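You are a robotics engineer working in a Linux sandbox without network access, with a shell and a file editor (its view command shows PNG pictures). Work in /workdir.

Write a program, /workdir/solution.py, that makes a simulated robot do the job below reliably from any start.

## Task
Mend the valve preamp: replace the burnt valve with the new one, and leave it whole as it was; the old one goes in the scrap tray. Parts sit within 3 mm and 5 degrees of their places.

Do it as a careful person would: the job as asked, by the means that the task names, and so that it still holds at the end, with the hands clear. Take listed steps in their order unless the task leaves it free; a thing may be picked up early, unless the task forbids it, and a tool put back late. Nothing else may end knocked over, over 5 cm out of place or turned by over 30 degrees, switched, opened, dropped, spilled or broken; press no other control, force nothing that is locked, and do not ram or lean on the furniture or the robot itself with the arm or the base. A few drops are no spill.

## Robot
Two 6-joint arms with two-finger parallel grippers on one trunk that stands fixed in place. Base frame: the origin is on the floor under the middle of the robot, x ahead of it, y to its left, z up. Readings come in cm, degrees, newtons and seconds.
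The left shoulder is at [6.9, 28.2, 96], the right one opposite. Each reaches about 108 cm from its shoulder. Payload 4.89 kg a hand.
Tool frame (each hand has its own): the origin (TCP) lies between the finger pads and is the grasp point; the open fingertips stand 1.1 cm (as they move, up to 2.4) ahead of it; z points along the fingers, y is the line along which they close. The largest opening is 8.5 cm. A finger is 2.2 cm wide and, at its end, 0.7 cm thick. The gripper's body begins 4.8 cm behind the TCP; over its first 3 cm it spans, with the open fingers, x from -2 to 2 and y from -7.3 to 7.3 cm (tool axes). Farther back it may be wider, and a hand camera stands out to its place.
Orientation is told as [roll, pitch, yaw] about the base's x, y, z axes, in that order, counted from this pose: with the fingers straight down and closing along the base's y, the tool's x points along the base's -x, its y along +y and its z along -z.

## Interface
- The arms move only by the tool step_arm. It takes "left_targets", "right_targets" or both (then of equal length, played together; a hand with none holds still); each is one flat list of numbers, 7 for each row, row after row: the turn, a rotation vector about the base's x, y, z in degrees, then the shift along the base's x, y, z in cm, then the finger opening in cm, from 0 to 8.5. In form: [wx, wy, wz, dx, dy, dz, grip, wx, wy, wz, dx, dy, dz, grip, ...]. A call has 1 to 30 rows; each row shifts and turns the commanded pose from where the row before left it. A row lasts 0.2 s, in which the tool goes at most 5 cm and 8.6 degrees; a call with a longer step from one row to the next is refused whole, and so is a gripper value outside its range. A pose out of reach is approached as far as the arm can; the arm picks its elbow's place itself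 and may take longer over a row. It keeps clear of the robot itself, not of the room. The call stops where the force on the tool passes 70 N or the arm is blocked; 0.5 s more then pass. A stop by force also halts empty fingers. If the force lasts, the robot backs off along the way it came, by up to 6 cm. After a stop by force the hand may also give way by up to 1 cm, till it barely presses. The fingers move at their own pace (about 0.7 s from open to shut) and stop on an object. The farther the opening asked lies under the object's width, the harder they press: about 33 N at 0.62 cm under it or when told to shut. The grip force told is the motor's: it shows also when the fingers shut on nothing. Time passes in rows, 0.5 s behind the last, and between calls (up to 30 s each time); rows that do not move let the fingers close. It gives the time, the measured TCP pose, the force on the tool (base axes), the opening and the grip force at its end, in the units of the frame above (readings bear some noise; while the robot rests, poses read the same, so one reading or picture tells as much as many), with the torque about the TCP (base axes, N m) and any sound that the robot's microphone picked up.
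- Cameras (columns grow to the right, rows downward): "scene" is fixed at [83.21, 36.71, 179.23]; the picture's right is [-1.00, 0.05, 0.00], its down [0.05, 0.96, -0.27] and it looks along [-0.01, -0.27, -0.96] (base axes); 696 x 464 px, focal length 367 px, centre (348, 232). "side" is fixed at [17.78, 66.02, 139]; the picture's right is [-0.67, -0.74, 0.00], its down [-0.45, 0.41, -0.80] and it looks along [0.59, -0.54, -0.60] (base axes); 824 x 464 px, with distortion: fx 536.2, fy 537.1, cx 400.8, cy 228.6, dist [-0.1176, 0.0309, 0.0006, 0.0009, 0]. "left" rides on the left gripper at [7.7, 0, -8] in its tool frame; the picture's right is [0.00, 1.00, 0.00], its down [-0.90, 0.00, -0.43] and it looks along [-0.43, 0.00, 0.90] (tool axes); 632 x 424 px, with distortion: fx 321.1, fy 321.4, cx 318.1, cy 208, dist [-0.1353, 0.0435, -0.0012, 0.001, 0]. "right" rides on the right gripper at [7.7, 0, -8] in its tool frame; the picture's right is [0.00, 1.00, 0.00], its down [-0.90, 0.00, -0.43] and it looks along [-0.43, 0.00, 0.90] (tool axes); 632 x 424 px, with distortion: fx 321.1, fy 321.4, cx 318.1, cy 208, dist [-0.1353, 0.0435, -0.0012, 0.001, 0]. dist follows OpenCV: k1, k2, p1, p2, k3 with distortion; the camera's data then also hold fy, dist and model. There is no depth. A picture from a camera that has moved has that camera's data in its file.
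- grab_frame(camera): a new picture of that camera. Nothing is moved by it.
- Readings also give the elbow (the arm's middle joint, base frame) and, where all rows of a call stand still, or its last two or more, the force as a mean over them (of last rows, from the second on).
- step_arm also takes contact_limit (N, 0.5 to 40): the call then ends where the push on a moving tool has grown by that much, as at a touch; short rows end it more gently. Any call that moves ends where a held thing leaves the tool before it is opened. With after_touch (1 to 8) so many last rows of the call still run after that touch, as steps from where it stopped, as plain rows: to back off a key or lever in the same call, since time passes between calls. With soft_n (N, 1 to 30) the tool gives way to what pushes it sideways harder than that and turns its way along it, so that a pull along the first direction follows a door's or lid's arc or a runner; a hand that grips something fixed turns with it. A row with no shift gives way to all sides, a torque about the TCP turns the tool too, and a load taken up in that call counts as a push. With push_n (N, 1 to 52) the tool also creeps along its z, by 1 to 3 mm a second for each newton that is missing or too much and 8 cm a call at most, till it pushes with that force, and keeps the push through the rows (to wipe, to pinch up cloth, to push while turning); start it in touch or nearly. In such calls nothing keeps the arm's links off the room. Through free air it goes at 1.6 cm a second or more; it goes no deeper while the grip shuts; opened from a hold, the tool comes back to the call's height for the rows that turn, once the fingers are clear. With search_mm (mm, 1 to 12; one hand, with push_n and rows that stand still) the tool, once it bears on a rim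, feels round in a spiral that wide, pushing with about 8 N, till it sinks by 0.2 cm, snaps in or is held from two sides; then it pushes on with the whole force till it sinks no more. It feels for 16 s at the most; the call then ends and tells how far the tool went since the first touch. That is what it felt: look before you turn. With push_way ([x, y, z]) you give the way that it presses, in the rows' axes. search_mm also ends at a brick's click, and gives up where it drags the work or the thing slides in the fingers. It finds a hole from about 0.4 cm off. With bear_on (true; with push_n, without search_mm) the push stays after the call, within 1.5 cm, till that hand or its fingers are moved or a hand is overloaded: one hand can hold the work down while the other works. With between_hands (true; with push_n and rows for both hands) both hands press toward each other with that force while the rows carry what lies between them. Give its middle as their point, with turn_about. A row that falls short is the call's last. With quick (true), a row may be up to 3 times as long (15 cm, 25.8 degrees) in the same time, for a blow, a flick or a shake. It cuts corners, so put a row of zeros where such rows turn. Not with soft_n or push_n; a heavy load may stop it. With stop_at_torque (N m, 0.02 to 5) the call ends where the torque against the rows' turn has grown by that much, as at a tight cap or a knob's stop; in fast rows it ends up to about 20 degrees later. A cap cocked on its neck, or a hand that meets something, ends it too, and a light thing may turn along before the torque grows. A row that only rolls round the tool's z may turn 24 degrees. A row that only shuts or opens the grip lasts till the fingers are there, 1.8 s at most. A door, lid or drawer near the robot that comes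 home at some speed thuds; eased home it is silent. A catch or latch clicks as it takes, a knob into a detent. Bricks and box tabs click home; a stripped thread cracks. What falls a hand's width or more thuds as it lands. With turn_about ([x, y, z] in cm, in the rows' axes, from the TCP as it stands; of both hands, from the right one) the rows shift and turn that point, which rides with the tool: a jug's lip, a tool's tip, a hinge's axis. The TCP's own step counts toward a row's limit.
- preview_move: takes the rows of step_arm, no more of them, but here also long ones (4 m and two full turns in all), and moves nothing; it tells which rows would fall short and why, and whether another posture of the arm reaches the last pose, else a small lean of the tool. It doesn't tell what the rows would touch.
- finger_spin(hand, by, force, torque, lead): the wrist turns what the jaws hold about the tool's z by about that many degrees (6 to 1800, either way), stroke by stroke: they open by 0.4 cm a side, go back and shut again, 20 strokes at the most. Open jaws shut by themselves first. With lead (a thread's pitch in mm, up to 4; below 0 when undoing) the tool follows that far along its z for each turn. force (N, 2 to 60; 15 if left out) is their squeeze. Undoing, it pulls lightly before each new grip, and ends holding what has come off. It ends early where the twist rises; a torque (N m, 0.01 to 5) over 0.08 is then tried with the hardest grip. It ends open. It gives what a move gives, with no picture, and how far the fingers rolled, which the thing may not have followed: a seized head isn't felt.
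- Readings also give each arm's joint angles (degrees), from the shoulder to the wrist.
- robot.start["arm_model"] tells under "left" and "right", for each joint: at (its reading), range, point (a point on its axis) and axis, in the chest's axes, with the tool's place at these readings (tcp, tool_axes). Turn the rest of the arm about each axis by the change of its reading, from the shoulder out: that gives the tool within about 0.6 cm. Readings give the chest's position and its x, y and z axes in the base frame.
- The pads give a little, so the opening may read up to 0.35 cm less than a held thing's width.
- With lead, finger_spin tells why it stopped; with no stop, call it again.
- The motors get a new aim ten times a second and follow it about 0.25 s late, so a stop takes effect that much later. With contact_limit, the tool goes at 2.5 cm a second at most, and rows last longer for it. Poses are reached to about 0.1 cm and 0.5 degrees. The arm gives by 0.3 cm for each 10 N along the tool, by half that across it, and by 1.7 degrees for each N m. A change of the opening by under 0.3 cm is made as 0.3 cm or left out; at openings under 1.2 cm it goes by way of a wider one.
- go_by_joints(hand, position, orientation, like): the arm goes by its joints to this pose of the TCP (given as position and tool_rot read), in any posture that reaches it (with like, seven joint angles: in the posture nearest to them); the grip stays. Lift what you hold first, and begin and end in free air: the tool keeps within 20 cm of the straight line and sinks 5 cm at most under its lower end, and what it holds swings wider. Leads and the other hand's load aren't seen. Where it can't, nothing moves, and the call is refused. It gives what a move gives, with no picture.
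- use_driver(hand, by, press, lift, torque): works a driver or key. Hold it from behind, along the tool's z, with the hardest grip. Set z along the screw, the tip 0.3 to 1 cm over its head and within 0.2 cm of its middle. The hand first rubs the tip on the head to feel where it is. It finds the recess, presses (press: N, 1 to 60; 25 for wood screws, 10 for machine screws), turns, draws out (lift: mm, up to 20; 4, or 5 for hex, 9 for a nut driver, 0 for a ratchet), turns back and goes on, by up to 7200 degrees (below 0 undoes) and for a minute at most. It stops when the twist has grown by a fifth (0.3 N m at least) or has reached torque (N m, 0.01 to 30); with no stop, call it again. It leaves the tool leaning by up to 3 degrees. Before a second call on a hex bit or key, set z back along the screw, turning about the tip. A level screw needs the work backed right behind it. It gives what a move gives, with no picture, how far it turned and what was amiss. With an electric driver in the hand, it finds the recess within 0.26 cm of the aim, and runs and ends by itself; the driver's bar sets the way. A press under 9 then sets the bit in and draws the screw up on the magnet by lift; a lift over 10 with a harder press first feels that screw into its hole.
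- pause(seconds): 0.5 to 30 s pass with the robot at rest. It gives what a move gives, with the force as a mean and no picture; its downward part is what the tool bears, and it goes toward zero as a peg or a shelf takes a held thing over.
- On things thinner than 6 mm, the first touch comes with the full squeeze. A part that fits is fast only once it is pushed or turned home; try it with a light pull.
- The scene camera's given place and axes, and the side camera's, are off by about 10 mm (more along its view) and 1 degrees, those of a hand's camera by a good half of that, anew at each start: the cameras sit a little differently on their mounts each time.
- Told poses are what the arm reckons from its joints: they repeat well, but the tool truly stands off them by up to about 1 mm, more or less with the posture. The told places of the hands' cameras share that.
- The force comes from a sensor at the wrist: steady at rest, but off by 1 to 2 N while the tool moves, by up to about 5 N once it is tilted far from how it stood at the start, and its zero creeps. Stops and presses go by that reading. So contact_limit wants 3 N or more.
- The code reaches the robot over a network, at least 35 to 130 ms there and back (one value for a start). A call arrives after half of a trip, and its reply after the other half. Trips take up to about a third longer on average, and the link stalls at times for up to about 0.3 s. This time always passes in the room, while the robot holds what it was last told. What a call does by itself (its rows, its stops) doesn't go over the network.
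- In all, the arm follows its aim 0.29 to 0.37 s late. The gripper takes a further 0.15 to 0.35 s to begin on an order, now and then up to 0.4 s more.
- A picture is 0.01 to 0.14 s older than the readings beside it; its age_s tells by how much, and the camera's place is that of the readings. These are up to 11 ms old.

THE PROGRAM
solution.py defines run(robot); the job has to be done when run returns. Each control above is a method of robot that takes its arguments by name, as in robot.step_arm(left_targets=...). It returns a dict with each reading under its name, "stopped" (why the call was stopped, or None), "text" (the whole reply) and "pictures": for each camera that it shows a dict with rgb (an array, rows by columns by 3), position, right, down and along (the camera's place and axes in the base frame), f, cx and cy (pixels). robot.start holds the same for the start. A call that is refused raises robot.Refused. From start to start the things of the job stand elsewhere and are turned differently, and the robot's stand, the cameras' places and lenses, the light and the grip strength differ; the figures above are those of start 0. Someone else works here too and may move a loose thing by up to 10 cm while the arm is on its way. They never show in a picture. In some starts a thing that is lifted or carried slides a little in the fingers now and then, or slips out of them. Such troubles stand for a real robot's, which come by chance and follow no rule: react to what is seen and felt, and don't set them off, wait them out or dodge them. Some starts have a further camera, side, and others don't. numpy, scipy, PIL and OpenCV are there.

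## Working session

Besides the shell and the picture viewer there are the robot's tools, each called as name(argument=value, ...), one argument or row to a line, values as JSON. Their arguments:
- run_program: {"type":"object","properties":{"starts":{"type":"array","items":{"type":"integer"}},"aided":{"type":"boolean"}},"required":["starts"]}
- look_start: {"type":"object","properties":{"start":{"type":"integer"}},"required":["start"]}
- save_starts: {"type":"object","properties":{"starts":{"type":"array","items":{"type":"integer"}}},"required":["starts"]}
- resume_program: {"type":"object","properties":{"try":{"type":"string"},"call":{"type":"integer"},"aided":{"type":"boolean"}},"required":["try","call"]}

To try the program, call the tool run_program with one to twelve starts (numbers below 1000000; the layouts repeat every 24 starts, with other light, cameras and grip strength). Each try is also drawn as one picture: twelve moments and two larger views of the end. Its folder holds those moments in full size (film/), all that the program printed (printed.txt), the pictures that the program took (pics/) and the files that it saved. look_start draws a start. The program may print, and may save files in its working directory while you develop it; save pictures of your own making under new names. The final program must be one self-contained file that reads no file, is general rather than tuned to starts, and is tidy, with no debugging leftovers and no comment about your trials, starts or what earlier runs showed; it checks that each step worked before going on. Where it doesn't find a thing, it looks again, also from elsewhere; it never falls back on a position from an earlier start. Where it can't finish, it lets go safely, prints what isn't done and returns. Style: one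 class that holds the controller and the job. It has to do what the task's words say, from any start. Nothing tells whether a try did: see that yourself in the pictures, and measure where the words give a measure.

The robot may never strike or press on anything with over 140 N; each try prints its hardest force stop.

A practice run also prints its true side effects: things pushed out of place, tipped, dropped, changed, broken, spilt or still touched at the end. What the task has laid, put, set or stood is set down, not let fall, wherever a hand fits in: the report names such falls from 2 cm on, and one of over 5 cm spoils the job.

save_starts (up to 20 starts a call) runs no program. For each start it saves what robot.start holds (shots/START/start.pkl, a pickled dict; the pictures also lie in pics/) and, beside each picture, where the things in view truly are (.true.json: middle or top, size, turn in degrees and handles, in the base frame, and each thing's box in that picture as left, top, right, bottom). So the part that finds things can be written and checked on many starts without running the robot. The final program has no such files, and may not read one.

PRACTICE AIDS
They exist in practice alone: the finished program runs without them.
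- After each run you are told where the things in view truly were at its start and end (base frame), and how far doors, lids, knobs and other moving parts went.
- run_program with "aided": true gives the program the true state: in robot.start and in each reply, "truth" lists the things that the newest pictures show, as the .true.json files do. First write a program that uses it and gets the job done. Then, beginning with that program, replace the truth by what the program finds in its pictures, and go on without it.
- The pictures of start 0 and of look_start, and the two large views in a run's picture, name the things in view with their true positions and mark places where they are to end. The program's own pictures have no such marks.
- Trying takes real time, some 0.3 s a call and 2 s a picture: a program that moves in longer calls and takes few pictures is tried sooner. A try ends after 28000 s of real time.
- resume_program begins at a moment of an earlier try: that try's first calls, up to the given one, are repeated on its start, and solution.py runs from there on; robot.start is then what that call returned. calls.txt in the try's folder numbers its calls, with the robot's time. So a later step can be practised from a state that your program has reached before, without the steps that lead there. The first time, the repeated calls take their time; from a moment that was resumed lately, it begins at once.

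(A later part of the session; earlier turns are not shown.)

View /workdir/v/a.png

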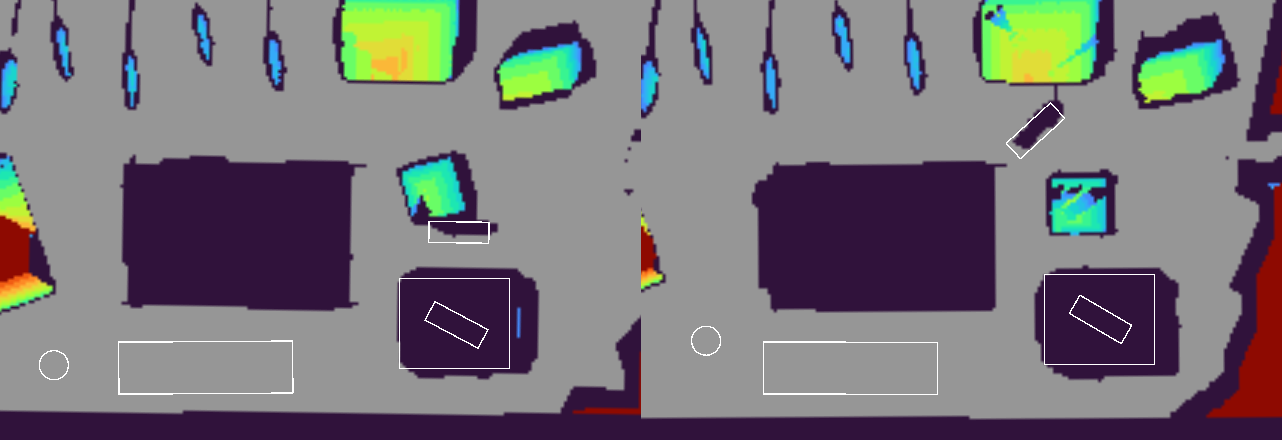

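```bash
cd /workdir && ls -la . src t runs | head -100 && wc -l src/*.py dev.py
```

```text
.:
total 192
drwxr-xr-x  9 agent agent  4096 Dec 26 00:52 .
drwxr-xr-x 22 root  root   4096 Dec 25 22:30 ..
-rw-r--r--  1 agent agent  2250 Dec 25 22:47 base.py
-rw-r--r--  1 agent agent  4683 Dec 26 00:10 dev.py
-rw-r--r--  1 agent agent   979 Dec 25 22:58 dev1.py
-rw-r--r--  1 agent agent   919 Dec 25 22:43 e1.py
-rw-r--r--  1 agent agent  1118 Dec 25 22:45 e2.py
-rw-r--r--  1 agent agent  1413 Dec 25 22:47 e3.py
-rw-r--r--  1 agent agent   646 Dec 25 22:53 e4.py
-rw-r--r--  1 agent agent  1491 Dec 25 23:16 e5.py
-rw-r--r--  1 agent agent  1425 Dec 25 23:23 e6.py
-rw-r--r--  1 agent agent   459 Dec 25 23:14 ex.py
-rw-r--r--  1 agent agent   709 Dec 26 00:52 mapv.py
-rw-r--r--  1 agent agent   839 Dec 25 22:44 mont.py
-rw-r--r--  1 agent agent  2513 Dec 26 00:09 off.py
drwxr-xr-x  2 agent agent  4096 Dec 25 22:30 pics
-rwxr-xr-x  1 agent agent    75 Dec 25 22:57 py
drwxr-xr-x 51 agent agent  4096 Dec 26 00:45 runs
drwxr-xr-x 42 agent agent  4096 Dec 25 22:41 shots
-rw-r--r--  1 agent agent   520 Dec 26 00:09 show.py
-rw-r--r--  1 agent agent 80240 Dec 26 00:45 solution.py
drwxr-xr-x  2 agent agent  4096 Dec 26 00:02 src
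drwxr-xr-x  3 agent agent  4096 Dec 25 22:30 start0
drwxr-xr-x  2 agent agent  4096 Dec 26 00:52 t
-rw-r--r--  1 agent agent   596 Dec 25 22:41 tab.py
drwxr-xr-x  2 agent agent  4096 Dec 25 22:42 v
-rw-r--r--  1 agent agent   692 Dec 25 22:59 vm.py

runs:
total 204
drwxr-xr-x 51 agent agent 4096 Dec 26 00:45 .
drwxr-xr-x  9 agent agent 4096 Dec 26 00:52 ..
drwxr-xr-x  4 agent agent 4096 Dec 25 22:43 003_start22
drwxr-xr-x  4 agent agent 4096 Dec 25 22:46 004_start22
drwxr-xr-x  4 agent agent 4096 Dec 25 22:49 005_start22
drwxr-xr-x  4 agent agent 4096 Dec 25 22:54 006_start22
drwxr-xr-x  4 agent agent 4096 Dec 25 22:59 007_start0
drwxr-xr-x  4 agent agent 4096 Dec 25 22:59 007_start4
drwxr-xr-x  4 agent agent 4096 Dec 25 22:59 007_start9
drwxr-xr-x  4 agent agent 4096 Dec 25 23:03 008_start25
drwxr-xr-x  4 agent agent 4096 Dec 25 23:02 008_start26
drwxr-xr-x  4 agent agent 4096 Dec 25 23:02 008_start27
drwxr-xr-x  4 agent agent 4096 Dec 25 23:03 008_start29
drwxr-xr-x  4 agent agent 4096 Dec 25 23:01 008_start30
drwxr-xr-x  4 agent agent 4096 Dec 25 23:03 008_start31
drwxr-xr-x  4 agent agent 4096 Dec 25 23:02 008_start32
drwxr-xr-x  4 agent agent 4096 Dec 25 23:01 008_start34
drwxr-xr-x  4 agent agent 4096 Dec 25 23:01 008_start35
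drwxr-xr-x  4 agent agent 4096 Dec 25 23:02 008_start36
drwxr-xr-x  4 agent agent 4096 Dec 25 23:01 008_start37
drwxr-xr-x  4 agent agent 4096 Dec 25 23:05 009_start16
drwxr-xr-x  4 agent agent 4096 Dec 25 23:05 009_start17
drwxr-xr-x  4 agent agent 4096 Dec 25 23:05 009_start18
drwxr-xr-x  4 agent agent 4096 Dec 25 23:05 009_start19
drwxr-xr-x  4 agent agent 4096 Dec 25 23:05 009_start20
drwxr-xr-x  4 agent agent 4096 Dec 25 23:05 009_start21
drwxr-xr-x  4 agent agent 4096 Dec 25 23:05 009_start22
drwxr-xr-x  4 agent agent 4096 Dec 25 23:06 009_start23
drwxr-xr-x  4 agent agent 4096 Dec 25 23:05 009_start38
drwxr-xr-x  4 agent agent 4096 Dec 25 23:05 009_start39
drwxr-xr-x  4 agent agent 4096 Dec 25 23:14 010_start22
drwxr-xr-x  4 agent agent 4096 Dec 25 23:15 011_start22
drwxr-xr-x  4 agent agent 4096 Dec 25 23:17 012_start22
drwxr-xr-x  4 agent agent 4096 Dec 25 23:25 013_start0
drwxr-xr-x  4 agent agent 4096 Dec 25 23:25 013_start14
drwxr-xr-x  4 agent agent 4096 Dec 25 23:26 013_start2
drwxr-xr-x  4 agent agent 4096 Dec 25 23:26 013_start23
drwxr-xr-x  4 agent agent 4096 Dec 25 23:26 013_start24
drwxr-xr-x  4 agent agent 4096 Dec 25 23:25 013_start26
drwxr-xr-x  4 agent agent 4096 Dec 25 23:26 013_start27
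drwxr-xr-x  4 agent agent 4096 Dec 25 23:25 013_start3
drwxr-xr-x  4 agent agent 4096 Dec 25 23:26 013_start31
drwxr-xr-x  4 agent agent 4096 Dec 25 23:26 013_start38
drwxr-xr-x  4 agent agent 4096 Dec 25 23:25 013_start47
drwxr-xr-x  4 agent agent 4096 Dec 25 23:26 013_start7
drwxr-xr-x  4 agent agent 4096 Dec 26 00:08 014_start29
drwxr-xr-x  4 agent agent 4096 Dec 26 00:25 015_start29
drwxr-xr-x  4 agent agent 4096 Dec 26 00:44 016_start22
drwxr-xr-x  4 agent agent 4096 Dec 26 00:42 016_start3
drwxr-xr-x  4 agent agent 4096 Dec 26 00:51 017_start22
drwxr-xr-x  4 agent agent 4096 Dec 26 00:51 017_start3

src:
total 104
drwxr-xr-x 2 agent agent  4096 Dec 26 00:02 .
drwxr-xr-x 9 agent agent  4096 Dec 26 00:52 ..
-rw-r--r-- 1 agent agent 10643 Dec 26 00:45 00_head.py
-rw-r--r-- 1 agent agent 12831 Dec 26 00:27 10_arm.py
-rw-r--r-- 1 agent agent  5683 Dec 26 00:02 20_cam.py
-rw-r--r-- 1 agent agent  9346 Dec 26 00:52 25_fit.py
-rw-r--r-- 1 agent agent  4746 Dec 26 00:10 30_survey.py
-rw-r--r-- 1 agent agent  4835 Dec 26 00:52 35_map.py
-rw-r--r-- 1 agent agent  9420 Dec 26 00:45 40_find.py
-rw-r--r-- 1 agent agent  6177 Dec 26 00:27 50_plan.py
-rw-r--r-- 1 agent agent 11969 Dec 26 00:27 60_hand.py

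t:
  238 src/00_head.py
  236 src/10_arm.py
   98 src/20_cam.py
  143 src/25_fit.py
   86 src/30_survey.py
   80 src/35_map.py
  147 src/40_find.py
   97 src/50_plan.py
  250 src/60_hand.py
   65 dev.py
 1440 total
```

```bash
cd /workdir && cat src/00_head.py src/10_arm.py
```

```text
"""Mend the valve preamp: take off cage and shield, swap the burnt valve, put both back.

Lengths are in cm, angles in degrees, poses are 4 x 4 matrices in the base frame.
A part's own frame has its origin in the middle of its foot and its z toward its top.
"""
from contextlib import suppress
from itertools import product
from types import SimpleNamespace

import cv2
import numpy as np
from scipy import ndimage
from scipy.optimize import least_squares
from scipy.spatial.transform import Rotation

HANDS = ("left", "right")
X, Y, Z = np.eye(3)
TOOL_DOWN = np.diag([-1.0, 1.0, -1.0])
OPEN = 8.5
JOINT_STEP = np.array([2.2, 2.2, 4, 7, 7, 7.5])     # about one row's worth of each joint
HOVER = 6.0                 # how far over a grasp the hand stops to look
TRIES = 6
HARDEST_PUSH = 36.0
MATCH = 0.33                # an outline that scores less in close views is not the part's

USUAL_DESK_HEIGHT = 71.0    # only a first guess: the height is measured
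MAP_STEP = 0.3
MAP_LEVELS = np.array([0.3, 0.7, 1.1, 1.5, 2, 2.6, 3.3, 4.2, 5.3, 6.6, 8, 10, 12, 14, 16, 18, 21])
TALLEST = MAP_LEVELS[-1]    # what has not been seen counts as this high

# The preamp's frame lies on the desk under its middle; x runs from its front to its back.
DECK = np.array([13.9, 21.9, 4.8])
SOCKETS = np.array([[-3.0, y, DECK[2]] for y in (-4.8, 0.0, 4.8)])
SOCKET_RADIUS, SOCKET_HEIGHT = 1.15, 0.9
SOCKET_DEPTH = 0.55         # how far the pins drop in before they have to be pushed
VALVE_SEAT = 0.2            # height of a seated valve's pin tips over the deck
CAGE = np.array([5.2, 17.4, 7.8])
CAGE_BARS = np.arange(-7.8, 6.7, 1.2)
SHIELD = np.array([2.9, 2.9, 6.6])
SHIELD_BORE = 0.81
VALVE = np.array([2.1, 2.1, 6.0])
TRAY = np.array([9.0, 11.0, 2.6])
TRAY_FLOOR = 0.4


def unit(v):
    v = np.asarray(v, float)
    return v / np.maximum(np.linalg.norm(v, axis=-1, keepdims=True), 1e-9)


def turn(axis, degrees):
    """Rotation matrices about an axis."""
    return Rotation.from_rotvec(unit(axis) * np.radians(degrees)[..., None]).as_matrix()


def frame(position=(0, 0, 0), axes=np.eye(3)):
    position, axes = np.asarray(position, float), np.asarray(axes, float)
    pose = np.zeros(np.broadcast_shapes(position.shape[:-1], axes.shape[:-2]) + (4, 4))
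    pose[..., :3, :3], pose[..., :3, 3], pose[..., 3, 3] = axes, position, 1
    return pose


def carry(pose, points):
    """Points of a frame (or of several frames), told in the frame around it."""
    return np.asarray(points, float) @ np.swapaxes(pose[..., :3, :3], -1, -2) + (
        pose[..., None, :3, 3] if pose.ndim > 2 else pose[:3, 3])


CAMERA = frame((7.71, 0, -8.07), turn(Y, -25.5) @ turn(Z, 90))    # a hand's camera in its tool frame


def shifted(pose, shift):
    return frame(shift) @ pose


def nudged(pose, change):
    """The pose after a small shift and turn in its own axes."""
    return pose @ frame(change[:3], Rotation.from_rotvec(change[3:], degrees=True).as_matrix())


def heading(v):
    return np.degrees(np.arctan2(v[..., 1], v[..., 0]))


def angle_between(a, b):
    return np.degrees(np.arccos(np.clip(np.sum(unit(a) * unit(b), axis=-1), -1, 1)))


def box(pose, size, middle=None):
    """A box that stands on the pose's origin, unless its middle is given."""
    middle = (0, 0, size[2] / 2) if middle is None else middle
    return SimpleNamespace(pose=pose @ frame(middle), half=np.array(size) / 2, round=False)


def cylinder(pose, radius, length):
    return SimpleNamespace(pose=pose @ frame((0, 0, length / 2)),
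                           half=np.array([radius, radius, length / 2]), round=True)


def distance_to(solid, points):
    """Signed distance of points from a box or cylinder."""
    x, y, z = np.moveaxis(np.abs((points - solid.pose[:3, 3]) @ solid.pose[:3, :3]), -1, 0)
    if solid.round:
        gaps = np.hypot(x, y) - solid.half[0], z - solid.half[2]
    else:
        gaps = x - solid.half[0], y - solid.half[1], z - solid.half[2]
    return np.sqrt(sum(np.maximum(g, 0) ** 2 for g in gaps)) + np.minimum(np.maximum.reduce(gaps), 0)


def hides(solid, points, eye):
    """Whether a solid, taken as a slightly smaller box, stands between points and an eye."""
    start, end = ((at - solid.pose[:3, 3]) @ solid.pose[:3, :3] for at in (points, eye))
    near, far = ((side * (solid.half - 0.2) - start) / (end - start + 1e-9) for side in (-1, 1))
    return np.maximum(np.minimum(near, far).max(axis=-1), 0) < np.maximum(near, far).min(axis=-1)


def facing(poses, point):
    """Poses of a round thing, spun about its axis till x looks toward a point."""
    axis = poses[..., :3, 2]
    side = unit(np.cross(axis, point - poses[..., :3, 3]))
    return frame(poses[..., :3, 3], np.stack([np.cross(side, axis), side, axis], -1))


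# An outline has a row for each of its points: place, direction, outward, and the radius by which
# a rounded edge bulges from that place.

def edge(a, b, outward=Z, rounding=0.0, step=0.4):
    a, b = np.asarray(a, float), np.asarray(b, float)
    count = max(2, int(np.linalg.norm(b - a) / step))
    return np.array([[*(a + (i + 0.5) / count * (b - a)), *unit(b - a), *outward, rounding] for i in range(count)])


def arc(middle, radius, count, span=360):
    """A level circle, or the part of it that faces +x."""
    spokes = turn(Z, ((np.arange(count) + 0.5) / count - 0.5) * span) @ X
    return np.hstack([middle + radius * spokes, np.cross(Z, spokes), spokes, np.zeros((count, 1))])


def rectangle(middle, size, rounding=0.0, step=0.4):
    """The edges round the top of a box, without its corners."""
    half = np.array([size[0] / 2 - rounding, size[1] / 2 - rounding, 0])
    corners = [middle + half * (x, y, 0) - rounding * Z for x, y in ((1, 1), (-1, 1), (-1, -1), (1, -1))]
    return np.vstack([edge(a + 0.08 * (b - a), b - 0.08 * (b - a), unit(np.cross(b - a, Z)) + Z, rounding, step)
                      for a, b in zip(corners, corners[1:] + corners[:1])])


def flanks(low, high, radius, step):
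    """The two sides of a cylinder that is seen from +x."""
    return np.vstack([edge(low * Z, high * Z, side * Y, radius, step) for side in (-1, 1)])


def dome():
    spokes = turn(X, np.linspace(-100, 100, 11)) @ Z
    return np.hstack([np.tile(4.75 * Z, (11, 1)), np.cross(X, spokes), spokes, np.full((11, 1), 1.04)])


def clear_valve_outline():
    """Pins, two mica discs with the plate between them, and the dome."""
    return np.vstack([flanks(0.1, 1.3, 0.58, 0.29), arc(1.66 * Z, 0.92, 9, 190), flanks(2.2, 3.3, 0.64, 0.36),
                      arc(3.81 * Z, 0.92, 9, 190), arc(4.39 * Z, 1.04, 7, 150), dome()])


def burnt_valve_outline():
    """Pins, and glass too dark to see through."""
    pins = [edge((0.4, y, 0.05), (0.4, y, 0.6), step=0.18) for y in (-0.45, -0.15, 0.15, 0.45)]
    return np.vstack(pins + [arc(0.7 * Z, 1.0, 7, 170), flanks(0.9, 4.4, 1.01, 0.45), arc(4.39 * Z, 1.02, 5, 140), dome()])


def shield_outline():
    top, radius = SHIELD[2] * Z, SHIELD[0] / 2
    return np.vstack([arc(top, radius, 18), arc(top, SHIELD_BORE, 16), flanks(0.3, 6.3, radius, 0.9),
                      arc(0 * Z, radius, 8, 170)])


def cage_outline():
    """The frame and bars of the top, and the upright corners."""
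    x, y, top = CAGE * (0.5, 0.5, 1)
    return np.vstack([rectangle((top - 0.05) * Z, CAGE - 0.2, step=0.7)]
                     + [edge((0.5 - x, at, top - 0.1), (x - 0.5, at, top - 0.1), step=1.3) for at in CAGE_BARS]
                     + [edge((i * x, j * y, 0.5), (i * x, j * y, top - 0.5), step=1.3)
                        for i, j in product((-1, 1), repeat=2)])


def tray_outline():
    return np.vstack([rectangle(TRAY[2] * Z, TRAY - inset, step=0.7) for inset in (0.1, 0.7)])


def preamp_outline(shielded):
    """The edges that show sharply from all sides: deck, panel, shields, choke and capacitor."""
    return np.vstack([rectangle(DECK[2] * Z, DECK, 0.1), edge((-7, -10, 0.67), (-7, 10, 0.67), step=0.7),
                      rectangle((4.65, -2.04, 8.29), (3.15, 3.84)), arc((4.56, -7.81, 9.32), 1.28, 24)]
                     + [arc(socket + SHIELD[2] * Z, radius, 24)
                        for socket, radius in product(shielded, (1.47, SHIELD_BORE))])


def preamp_solids(pose, opened=None):
    """The chassis and what stays on it: all shields, but for that of an opened socket."""
    deck = pose @ frame(DECK[2] * Z)
    return ([box(pose, DECK), box(deck @ frame((4.5, 5.5, 0)), (3.7, 6.1, 5.0)),
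             box(deck @ frame((4.65, -2.04, 0)), (3.2, 3.9, 3.5)), cylinder(deck @ frame((4.56, -7.81, 0)), 1.3, 4.55)]
            + [box(deck @ frame((-3, y, 0)), (4.5, 0.7, 1.3)) for y in (-7.9, 7.9)]
            + [cylinder(pose @ frame(at), *((SOCKET_RADIUS, SOCKET_HEIGHT) if i == opened else (SHIELD[0] / 2, SHIELD[2])))
               for i, at in enumerate(SOCKETS)])


class ValveJob:
    """The controller of both arms and the job that it does."""

    def __init__(self, robot):
        self.robot = robot
        self.reply = robot.start
        self.arms = {hand: self.measure_arm(hand) for hand in HANDS}
        self.opening = {hand: OPEN for hand in HANDS}
        self.mount = {camera: np.zeros(6) for camera in HANDS + ("scene",)}
        self.hold = None
        self.heard = ""
        self.views = []
        self.desk = USUAL_DESK_HEIGHT
        self.amp = None
        self.socket = None
        self.fixed = []
        self.map = None
        self.cage = self.make_part("cage", CAGE, cage_outline(), lift=8.2, loose=1.1, press=4.3)
        self.shield = self.make_part("shield", SHIELD, shield_outline(), lift=7.8, loose=0.25, press=1.6)
        self.burnt = self.make_part("burnt valve", VALVE, burnt_valve_outline(), lift=3.0, lies=True)
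        self.new = self.make_part("new valve", VALVE, clear_valve_outline(), lift=2.5, loose=0.1, press=0.0, lies=True)
        self.tray = self.make_part("scrap tray", TRAY, tray_outline())
        self.parts = self.cage, self.shield, self.burnt, self.new, self.tray

    @staticmethod
    def make_part(name, size, outline, lift=0.0, loose=0.0, press=0.0, lies=False):
        """A loose thing.

        lift: how far over its seat it is clear of all; loose: how high it rests there before it is pushed home;
        press: the opening with which the fingertips push on its top; lies: whether it is laid down, not stood.
        Its pose is None while it is in a hand or lost, and then last tells where it was."""
        return SimpleNamespace(name=name, size=size, outline=outline, round=size[0] == size[1], lift=lift, loose=loose,
                               press=press, lies=lies, pose=None, last=None, seat=None, seated=False, askew=False)

    # ------------------------------------------------------------------ kinematics

    def measure_arm(self, hand):
        """The link lengths and joint senses of one arm, from the robot's own model."""
        model = self.robot.start["arm_model"][hand]
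        point, axis = np.array(model["point"]), np.array(model["axis"])
        across = axis[1]

        def in_plane(a, b):
            return np.linalg.norm(np.cross(point[b] - point[a], across))

        return SimpleNamespace(
            base=point[0] + self.robot.start["chest position"], sense=np.sign(axis[0][2]),
            upper=in_plane(1, 3), fore=in_plane(3, 4), side=(point[5] - point[0]) @ across,
            wrist=np.linalg.norm(np.cross(point[6] - point[5], axis[6])),
            tool=np.linalg.norm(np.cross(model["tcp"] - point[5], axis[5])))

    def joints_for(self, hand, poses):
        """Joint angles for tool poses, and how many degrees each stays inside the easy range."""
        arm = self.arms[hand]
        tool_x, tool_z = poses[..., :3, 0], poses[..., :3, 2]
        wrist = poses[..., :3, 3] - arm.tool * tool_z - arm.base
        radius = np.maximum(np.hypot(wrist[..., 0], wrist[..., 1]), 20)
        swing = np.radians(heading(wrist)) - np.arcsin(arm.side / radius)
        out = np.stack([np.cos(swing), np.sin(swing), 0 * swing], -1)
        across = np.cross(Z, out)
        lean = np.arcsin(np.clip(np.sum(tool_z * across, -1), -1, 1))
        pitch = np.arctan2(-np.sum(tool_z * out, -1), -tool_z[..., 2])
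        link = np.cos(pitch)[..., None] * out - np.sin(pitch)[..., None] * Z
        end = wrist - arm.wrist * link
        far, high = np.sum(end * out, -1), end[..., 2]
        stretch = (far ** 2 + high ** 2 - arm.upper ** 2 - arm.fore ** 2) / (2 * arm.upper * arm.fore)
        elbow = np.arccos(np.clip(stretch, -1, 1))
        shoulder = np.arctan2(far, high) - np.arctan2(arm.fore * np.sin(elbow),
                                                      arm.upper + arm.fore * np.cos(elbow))
        spin = np.arctan2(np.sum(np.cross(-link, tool_x) * tool_z, -1), np.sum(-link * tool_x, -1))
        joints = np.degrees(np.stack([swing, shoulder, elbow, pitch, lean, spin], -1))
        bend = joints[..., 1] + joints[..., 2] - joints[..., 3]
        room = np.minimum.reduce([
            joints[..., 2] - 12, 150 - joints[..., 2], 100 - joints[..., 1], bend - 35, 225 - bend,
            72 - np.abs(joints[..., 4]), 171 - np.abs(joints[..., 5])])
        return joints, room

    def arm_at(self, hand, joints):
        """The tool pose, and the points from elbow to wrist, for joint angles."""
        arm = self.arms[hand]
        swing, shoulder, elbow, pitch, lean, spin = np.moveaxis(np.radians(joints)[..., None], -2, 0)
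        out = np.cos(swing) * X + np.sin(swing) * Y
        across = np.cross(Z, out)

        def along(angle):
            return np.sin(angle) * out + np.cos(angle) * Z

        bend = arm.base + arm.upper * along(shoulder)
        end = bend + arm.fore * along(shoulder + elbow)
        link = along(pitch + np.pi / 2)
        wrist = end + arm.side * across + arm.wrist * link
        tool_z = np.sin(lean) * across - np.cos(lean) * along(pitch)
        tool_x = -np.cos(spin) * link - np.sin(spin) * np.cross(tool_z, link)
        pose = frame(wrist + arm.tool * tool_z, np.stack([tool_x, np.cross(tool_z, tool_x), tool_z], -1))
        return pose, np.stack([bend, end, end + arm.side * across, wrist], -2)

    def tool(self, hand):
        angles = Rotation.from_euler("xyz", self.reply[hand + "_tool_rot"], degrees=True)
        return frame(self.reply[hand + "_position"], angles.as_matrix() @ TOOL_DOWN)

    def force(self, hand):
        return np.array(self.reply[hand + "_wrist_force"], float)

    def width(self, hand):
        return self.reply[hand + "_width"]

    # ------------------------------------------------------------------ clearance

    @staticmethod
    def fingertip(opening):
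        """How far the fingertips stand ahead of the TCP: they swing on links."""
        return np.sqrt(5.749 ** 2 - (opening / 2 - 0.57) ** 2) - 3.33

    def hand_balls(self, opening):
        """Balls (x, y, z, radius) in the tool frame that fill the gripper and its camera."""
        tip, pad = self.fingertip(opening), opening / 2
        finger = [(x, pad + y, tip - 0.1 - back, 0.1) for x, y, back in
                  product((-1, 0, 1), (0.1, 0.6), (0, 0.9, 1.8, 2.7, 3.5))]
        finger += [(x, pad + 1.0, tip - back, 0.3) for x, back in product((-0.4, 0.4), (1.0, 2.0, 3.0))]
        finger += [(x, pad + 0.8, tip - 4.4, 0.8) for x in (-1.15, 0, 1.15)]
        for share, x in product((0, 0.33, 0.67, 1), (-0.8, 0.8)):
            knuckle = np.array([x, pad + 2.5, tip - 5.1, 0.8])
            finger.append(knuckle + share * (np.array([x, 6.2, tip - 10.0, 0.8]) - knuckle))
        body = [(0, y, z, 2.0) for y, z in ((-1, -6.8), (1, -6.8), (-2.6, -8.5), (2.6, -8.5))]
        body += [(0, 0, z, 4.1) for z in (-12.6, -16, -20)]
        body += [(8.2, y, -10, 2.2) for y in (-0.8, 0.8)] + [(5.5, 0, -11.8, 1.2)]
        body += [(-4.2, y, z, 1.6) for y, z in product((-0.7, 0.7), (-9.6, -11.3))]
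        return np.vstack([finger, np.array(finger) * (1, -1, 1, 1), body])

    def arm_balls(self, hand, poses, opening, load=()):
        """Middles and radii of the balls that fill arm, hand and load at each of the tool poses."""
        balls = np.vstack([self.hand_balls(opening), *load])
        chain = self.arm_at(hand, self.joints_for(hand, poses)[0])[1]
        links = [chain[:, i] + share * (chain[:, i + 1] - chain[:, i])
                 for i, shares in enumerate(((0, 0.3, 0.5, 0.7, 0.85), (-0.25, 0, 0.5), (-0.2, 0, 0.5, 1)))
                 for share in shares]
        return (np.concatenate([carry(poses, balls[:, :3]), np.stack(links, 1)], 1),
                np.concatenate([balls[:, 3], np.full(len(links), 5.2)]))

    @staticmethod
    def shape(part, pose=None):
        pose = part.pose if pose is None else pose
        return cylinder(pose, part.size[0] / 2, part.size[2]) if part.round else box(pose, part.size)

    def solids(self, without=()):
        """The shapes of the preamp and of the parts that stand or lie somewhere."""
        solids = list(self.fixed)
        for part in self.parts:
            if part.pose is None or any(part is other for other in without):
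                continue
            if part is self.tray:
                solids += [box(part.pose @ frame(side * (TRAY / 2 - 0.25) * axis), np.where(axis, 0.5, TRAY))
                           for side, axis in product((-1, 1), (X, Y))] + [box(part.pose, (*TRAY[:2], TRAY_FLOOR))]
            else:
                solids.append(self.shape(part))
        return solids

    def gaps(self, points, without=()):
        """Distance of points from the nearest thing that stands on the desk."""
        return np.minimum.reduce([self.clutter_distance(points)]
                                 + [distance_to(solid, points) for solid in self.solids(without)])

    def clearance(self, hand, poses, opening, without=(), load=()):
        """For each tool pose, the least gap between arm, hand or load and what is on the desk."""
        points, radii = self.arm_balls(hand, poses, opening, load)
        return np.minimum(self.gaps(points, without) - radii, 4 * (points[..., 2] - radii - self.desk)).min(axis=1)

    def between_arms(self, hand, poses):
        """For each tool pose, the gap to the other arm as it stands."""
        other = HANDS[hand == "left"]
        (ours, radii), (theirs, their_radii) = (self.arm_balls(name, at, OPEN)
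                                                for name, at in ((hand, poses), (other, self.tool(other)[None])))
        apart = np.linalg.norm(ours[:, radii > 0.5, None] - theirs[0, their_radii > 0.5], axis=-1)
        return (apart - radii[radii > 0.5, None] - their_radii[their_radii > 0.5]).min(axis=(1, 2))

    @staticmethod
    def body(part):
        """Middles of balls of about a centimetre's radius that fill a part."""
        ticks = [np.linspace(1.05 - size / 2, size / 2 - 1.05, int(np.ceil(size / 2.1))) for size in part.size]
        return np.array(list(product(*ticks))) + part.size[2] / 2 * Z

    def load(self, hand):
        """Balls in the tool frame that fill what the hand holds."""
        if self.hold is None or self.hold.hand != hand:
            return ()
        return [(*middle, 1.2) for middle in carry(np.linalg.inv(self.hold.pose), self.body(self.hold.part))]

    # ------------------------------------------------------------------ motion

    def take_in(self, reply):
        self.reply = reply
        self.heard += "".join(line for line in reply["text"].splitlines() if line.startswith("heard"))
        if self.hold is not None and self.width(self.hold.hand) < self.hold.width - 0.6:
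            self.lose_hold()
            raise RuntimeError("it slipped out of the fingers")

    def send(self, hand, rows, **options):
        """Play rows of (turn, shift) with the hand's present opening; False if they were cut short."""
        for first in range(0, len(rows), 30):
            flat = [float(v) for row in rows[first:first + 30] for v in (*row, self.opening[hand])]
            self.take_in(self.robot.step_arm(**{hand + "_targets": flat}, **options))
            if self.reply["stopped"]:
                return False
        return True

    def follow(self, hand, poses, pace=4.0, **options):
        """Move the tool through poses, in straight lines from each to the next."""
        rows, last = [], self.tool(hand)
        for pose in poses:
            twist = Rotation.from_matrix(pose[:3, :3] @ last[:3, :3].T).as_rotvec(degrees=True)
            shift = pose[:3, 3] - last[:3, 3]
            count = max(1, int(np.ceil(max(np.linalg.norm(twist) / 8.2, np.linalg.norm(shift) / pace))))
            rows += [np.concatenate([twist, shift]) / count] * count
            last = pose
        return self.send(hand, rows, **options)

    def set_opening(self, hand, opening):
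        if opening != self.opening[hand]:
            self.opening[hand] = float(opening)
            self.send(hand, [np.zeros(6)])

    def rise(self, hand, height, pace=3.0):
        return self.follow(hand, [shifted(self.tool(hand), height * Z)], pace)

    def lower(self, hand, height, limit):
        """Go straight down to a height, or till something is met twice at the same place; the height reached."""
        for _ in range(6):
            before = self.tool(hand)
            if self.follow(hand, [shifted(before, (height - before[2, 3]) * Z)], 0.25, contact_limit=limit):
                break
            if before[2, 3] - self.tool(hand)[2, 3] < 0.08:
                break
        return self.tool(hand)[2, 3]

    def route(self, hand, goal):
        """Tool poses of a free way to the goal: up as far as need be, across evenly in the joints, and down."""
        ends = np.stack([self.tool(hand), goal])
        joints, heights = self.joints_for(hand, ends)[0], ends[:, 2, 3]
        for need, level in product((1.5, 0.5), np.arange(heights.min(), self.desk + 52, 2.5)):
            rise = np.maximum(level - heights, 0)
            above, room = self.joints_for(hand, shifted(ends, rise[:, None] * Z))
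            above[room < 0] = (joints - rise[:, None] * (0, 0.85, 0, 0, 0, 0))[room < 0]
            up, across, down = (
                self.arm_at(hand, np.linspace(a, b, 1 + 3 * int(np.ceil(np.linalg.norm((b - a) / JOINT_STEP)))))[0]
                for a, b in ((joints[0], above[0]), (above[0], above[1]), (above[1], joints[1])))
            gaps = [self.clearance(hand, poses, self.width(hand), load=self.load(hand)) for poses in (up, across, down)]
            if (gaps[1].min() > need and gaps[0].min() > min(need, gaps[0][0] - 0.2)
                    and gaps[2].min() > min(need, gaps[2][-1] - 0.2) and self.between_arms(hand, across).min() > 3):
                return [*up[3::3], *across[3::3], *down[3::3]][:-1] + [goal]
        return None

    def travel(self, hand, goal):
        """Go to a pose in free air; the other arm stands aside first."""
        self.stand_aside(HANDS[hand == "left"])
        self.go_round(hand, goal)

    def go_round(self, hand, goal):
        for _ in range(2):
            poses = self.route(hand, goal)
            if poses is None:
                raise RuntimeError(f"there is no free way for the {hand} arm")
            if self.follow(hand, poses):
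                return
        raise RuntimeError(f"the {hand} arm was stopped on its way: {self.reply['stopped']}")

    def stand_aside(self, hand):
        rest = self.arm_at(hand, np.array([-22 * self.arms[hand].sense, 2, 90, 0, 0, 0], float))[0]
        if np.linalg.norm(rest[:3, 3] - self.tool(hand)[:3, 3]) > 2:
            self.go_round(hand, rest)
```

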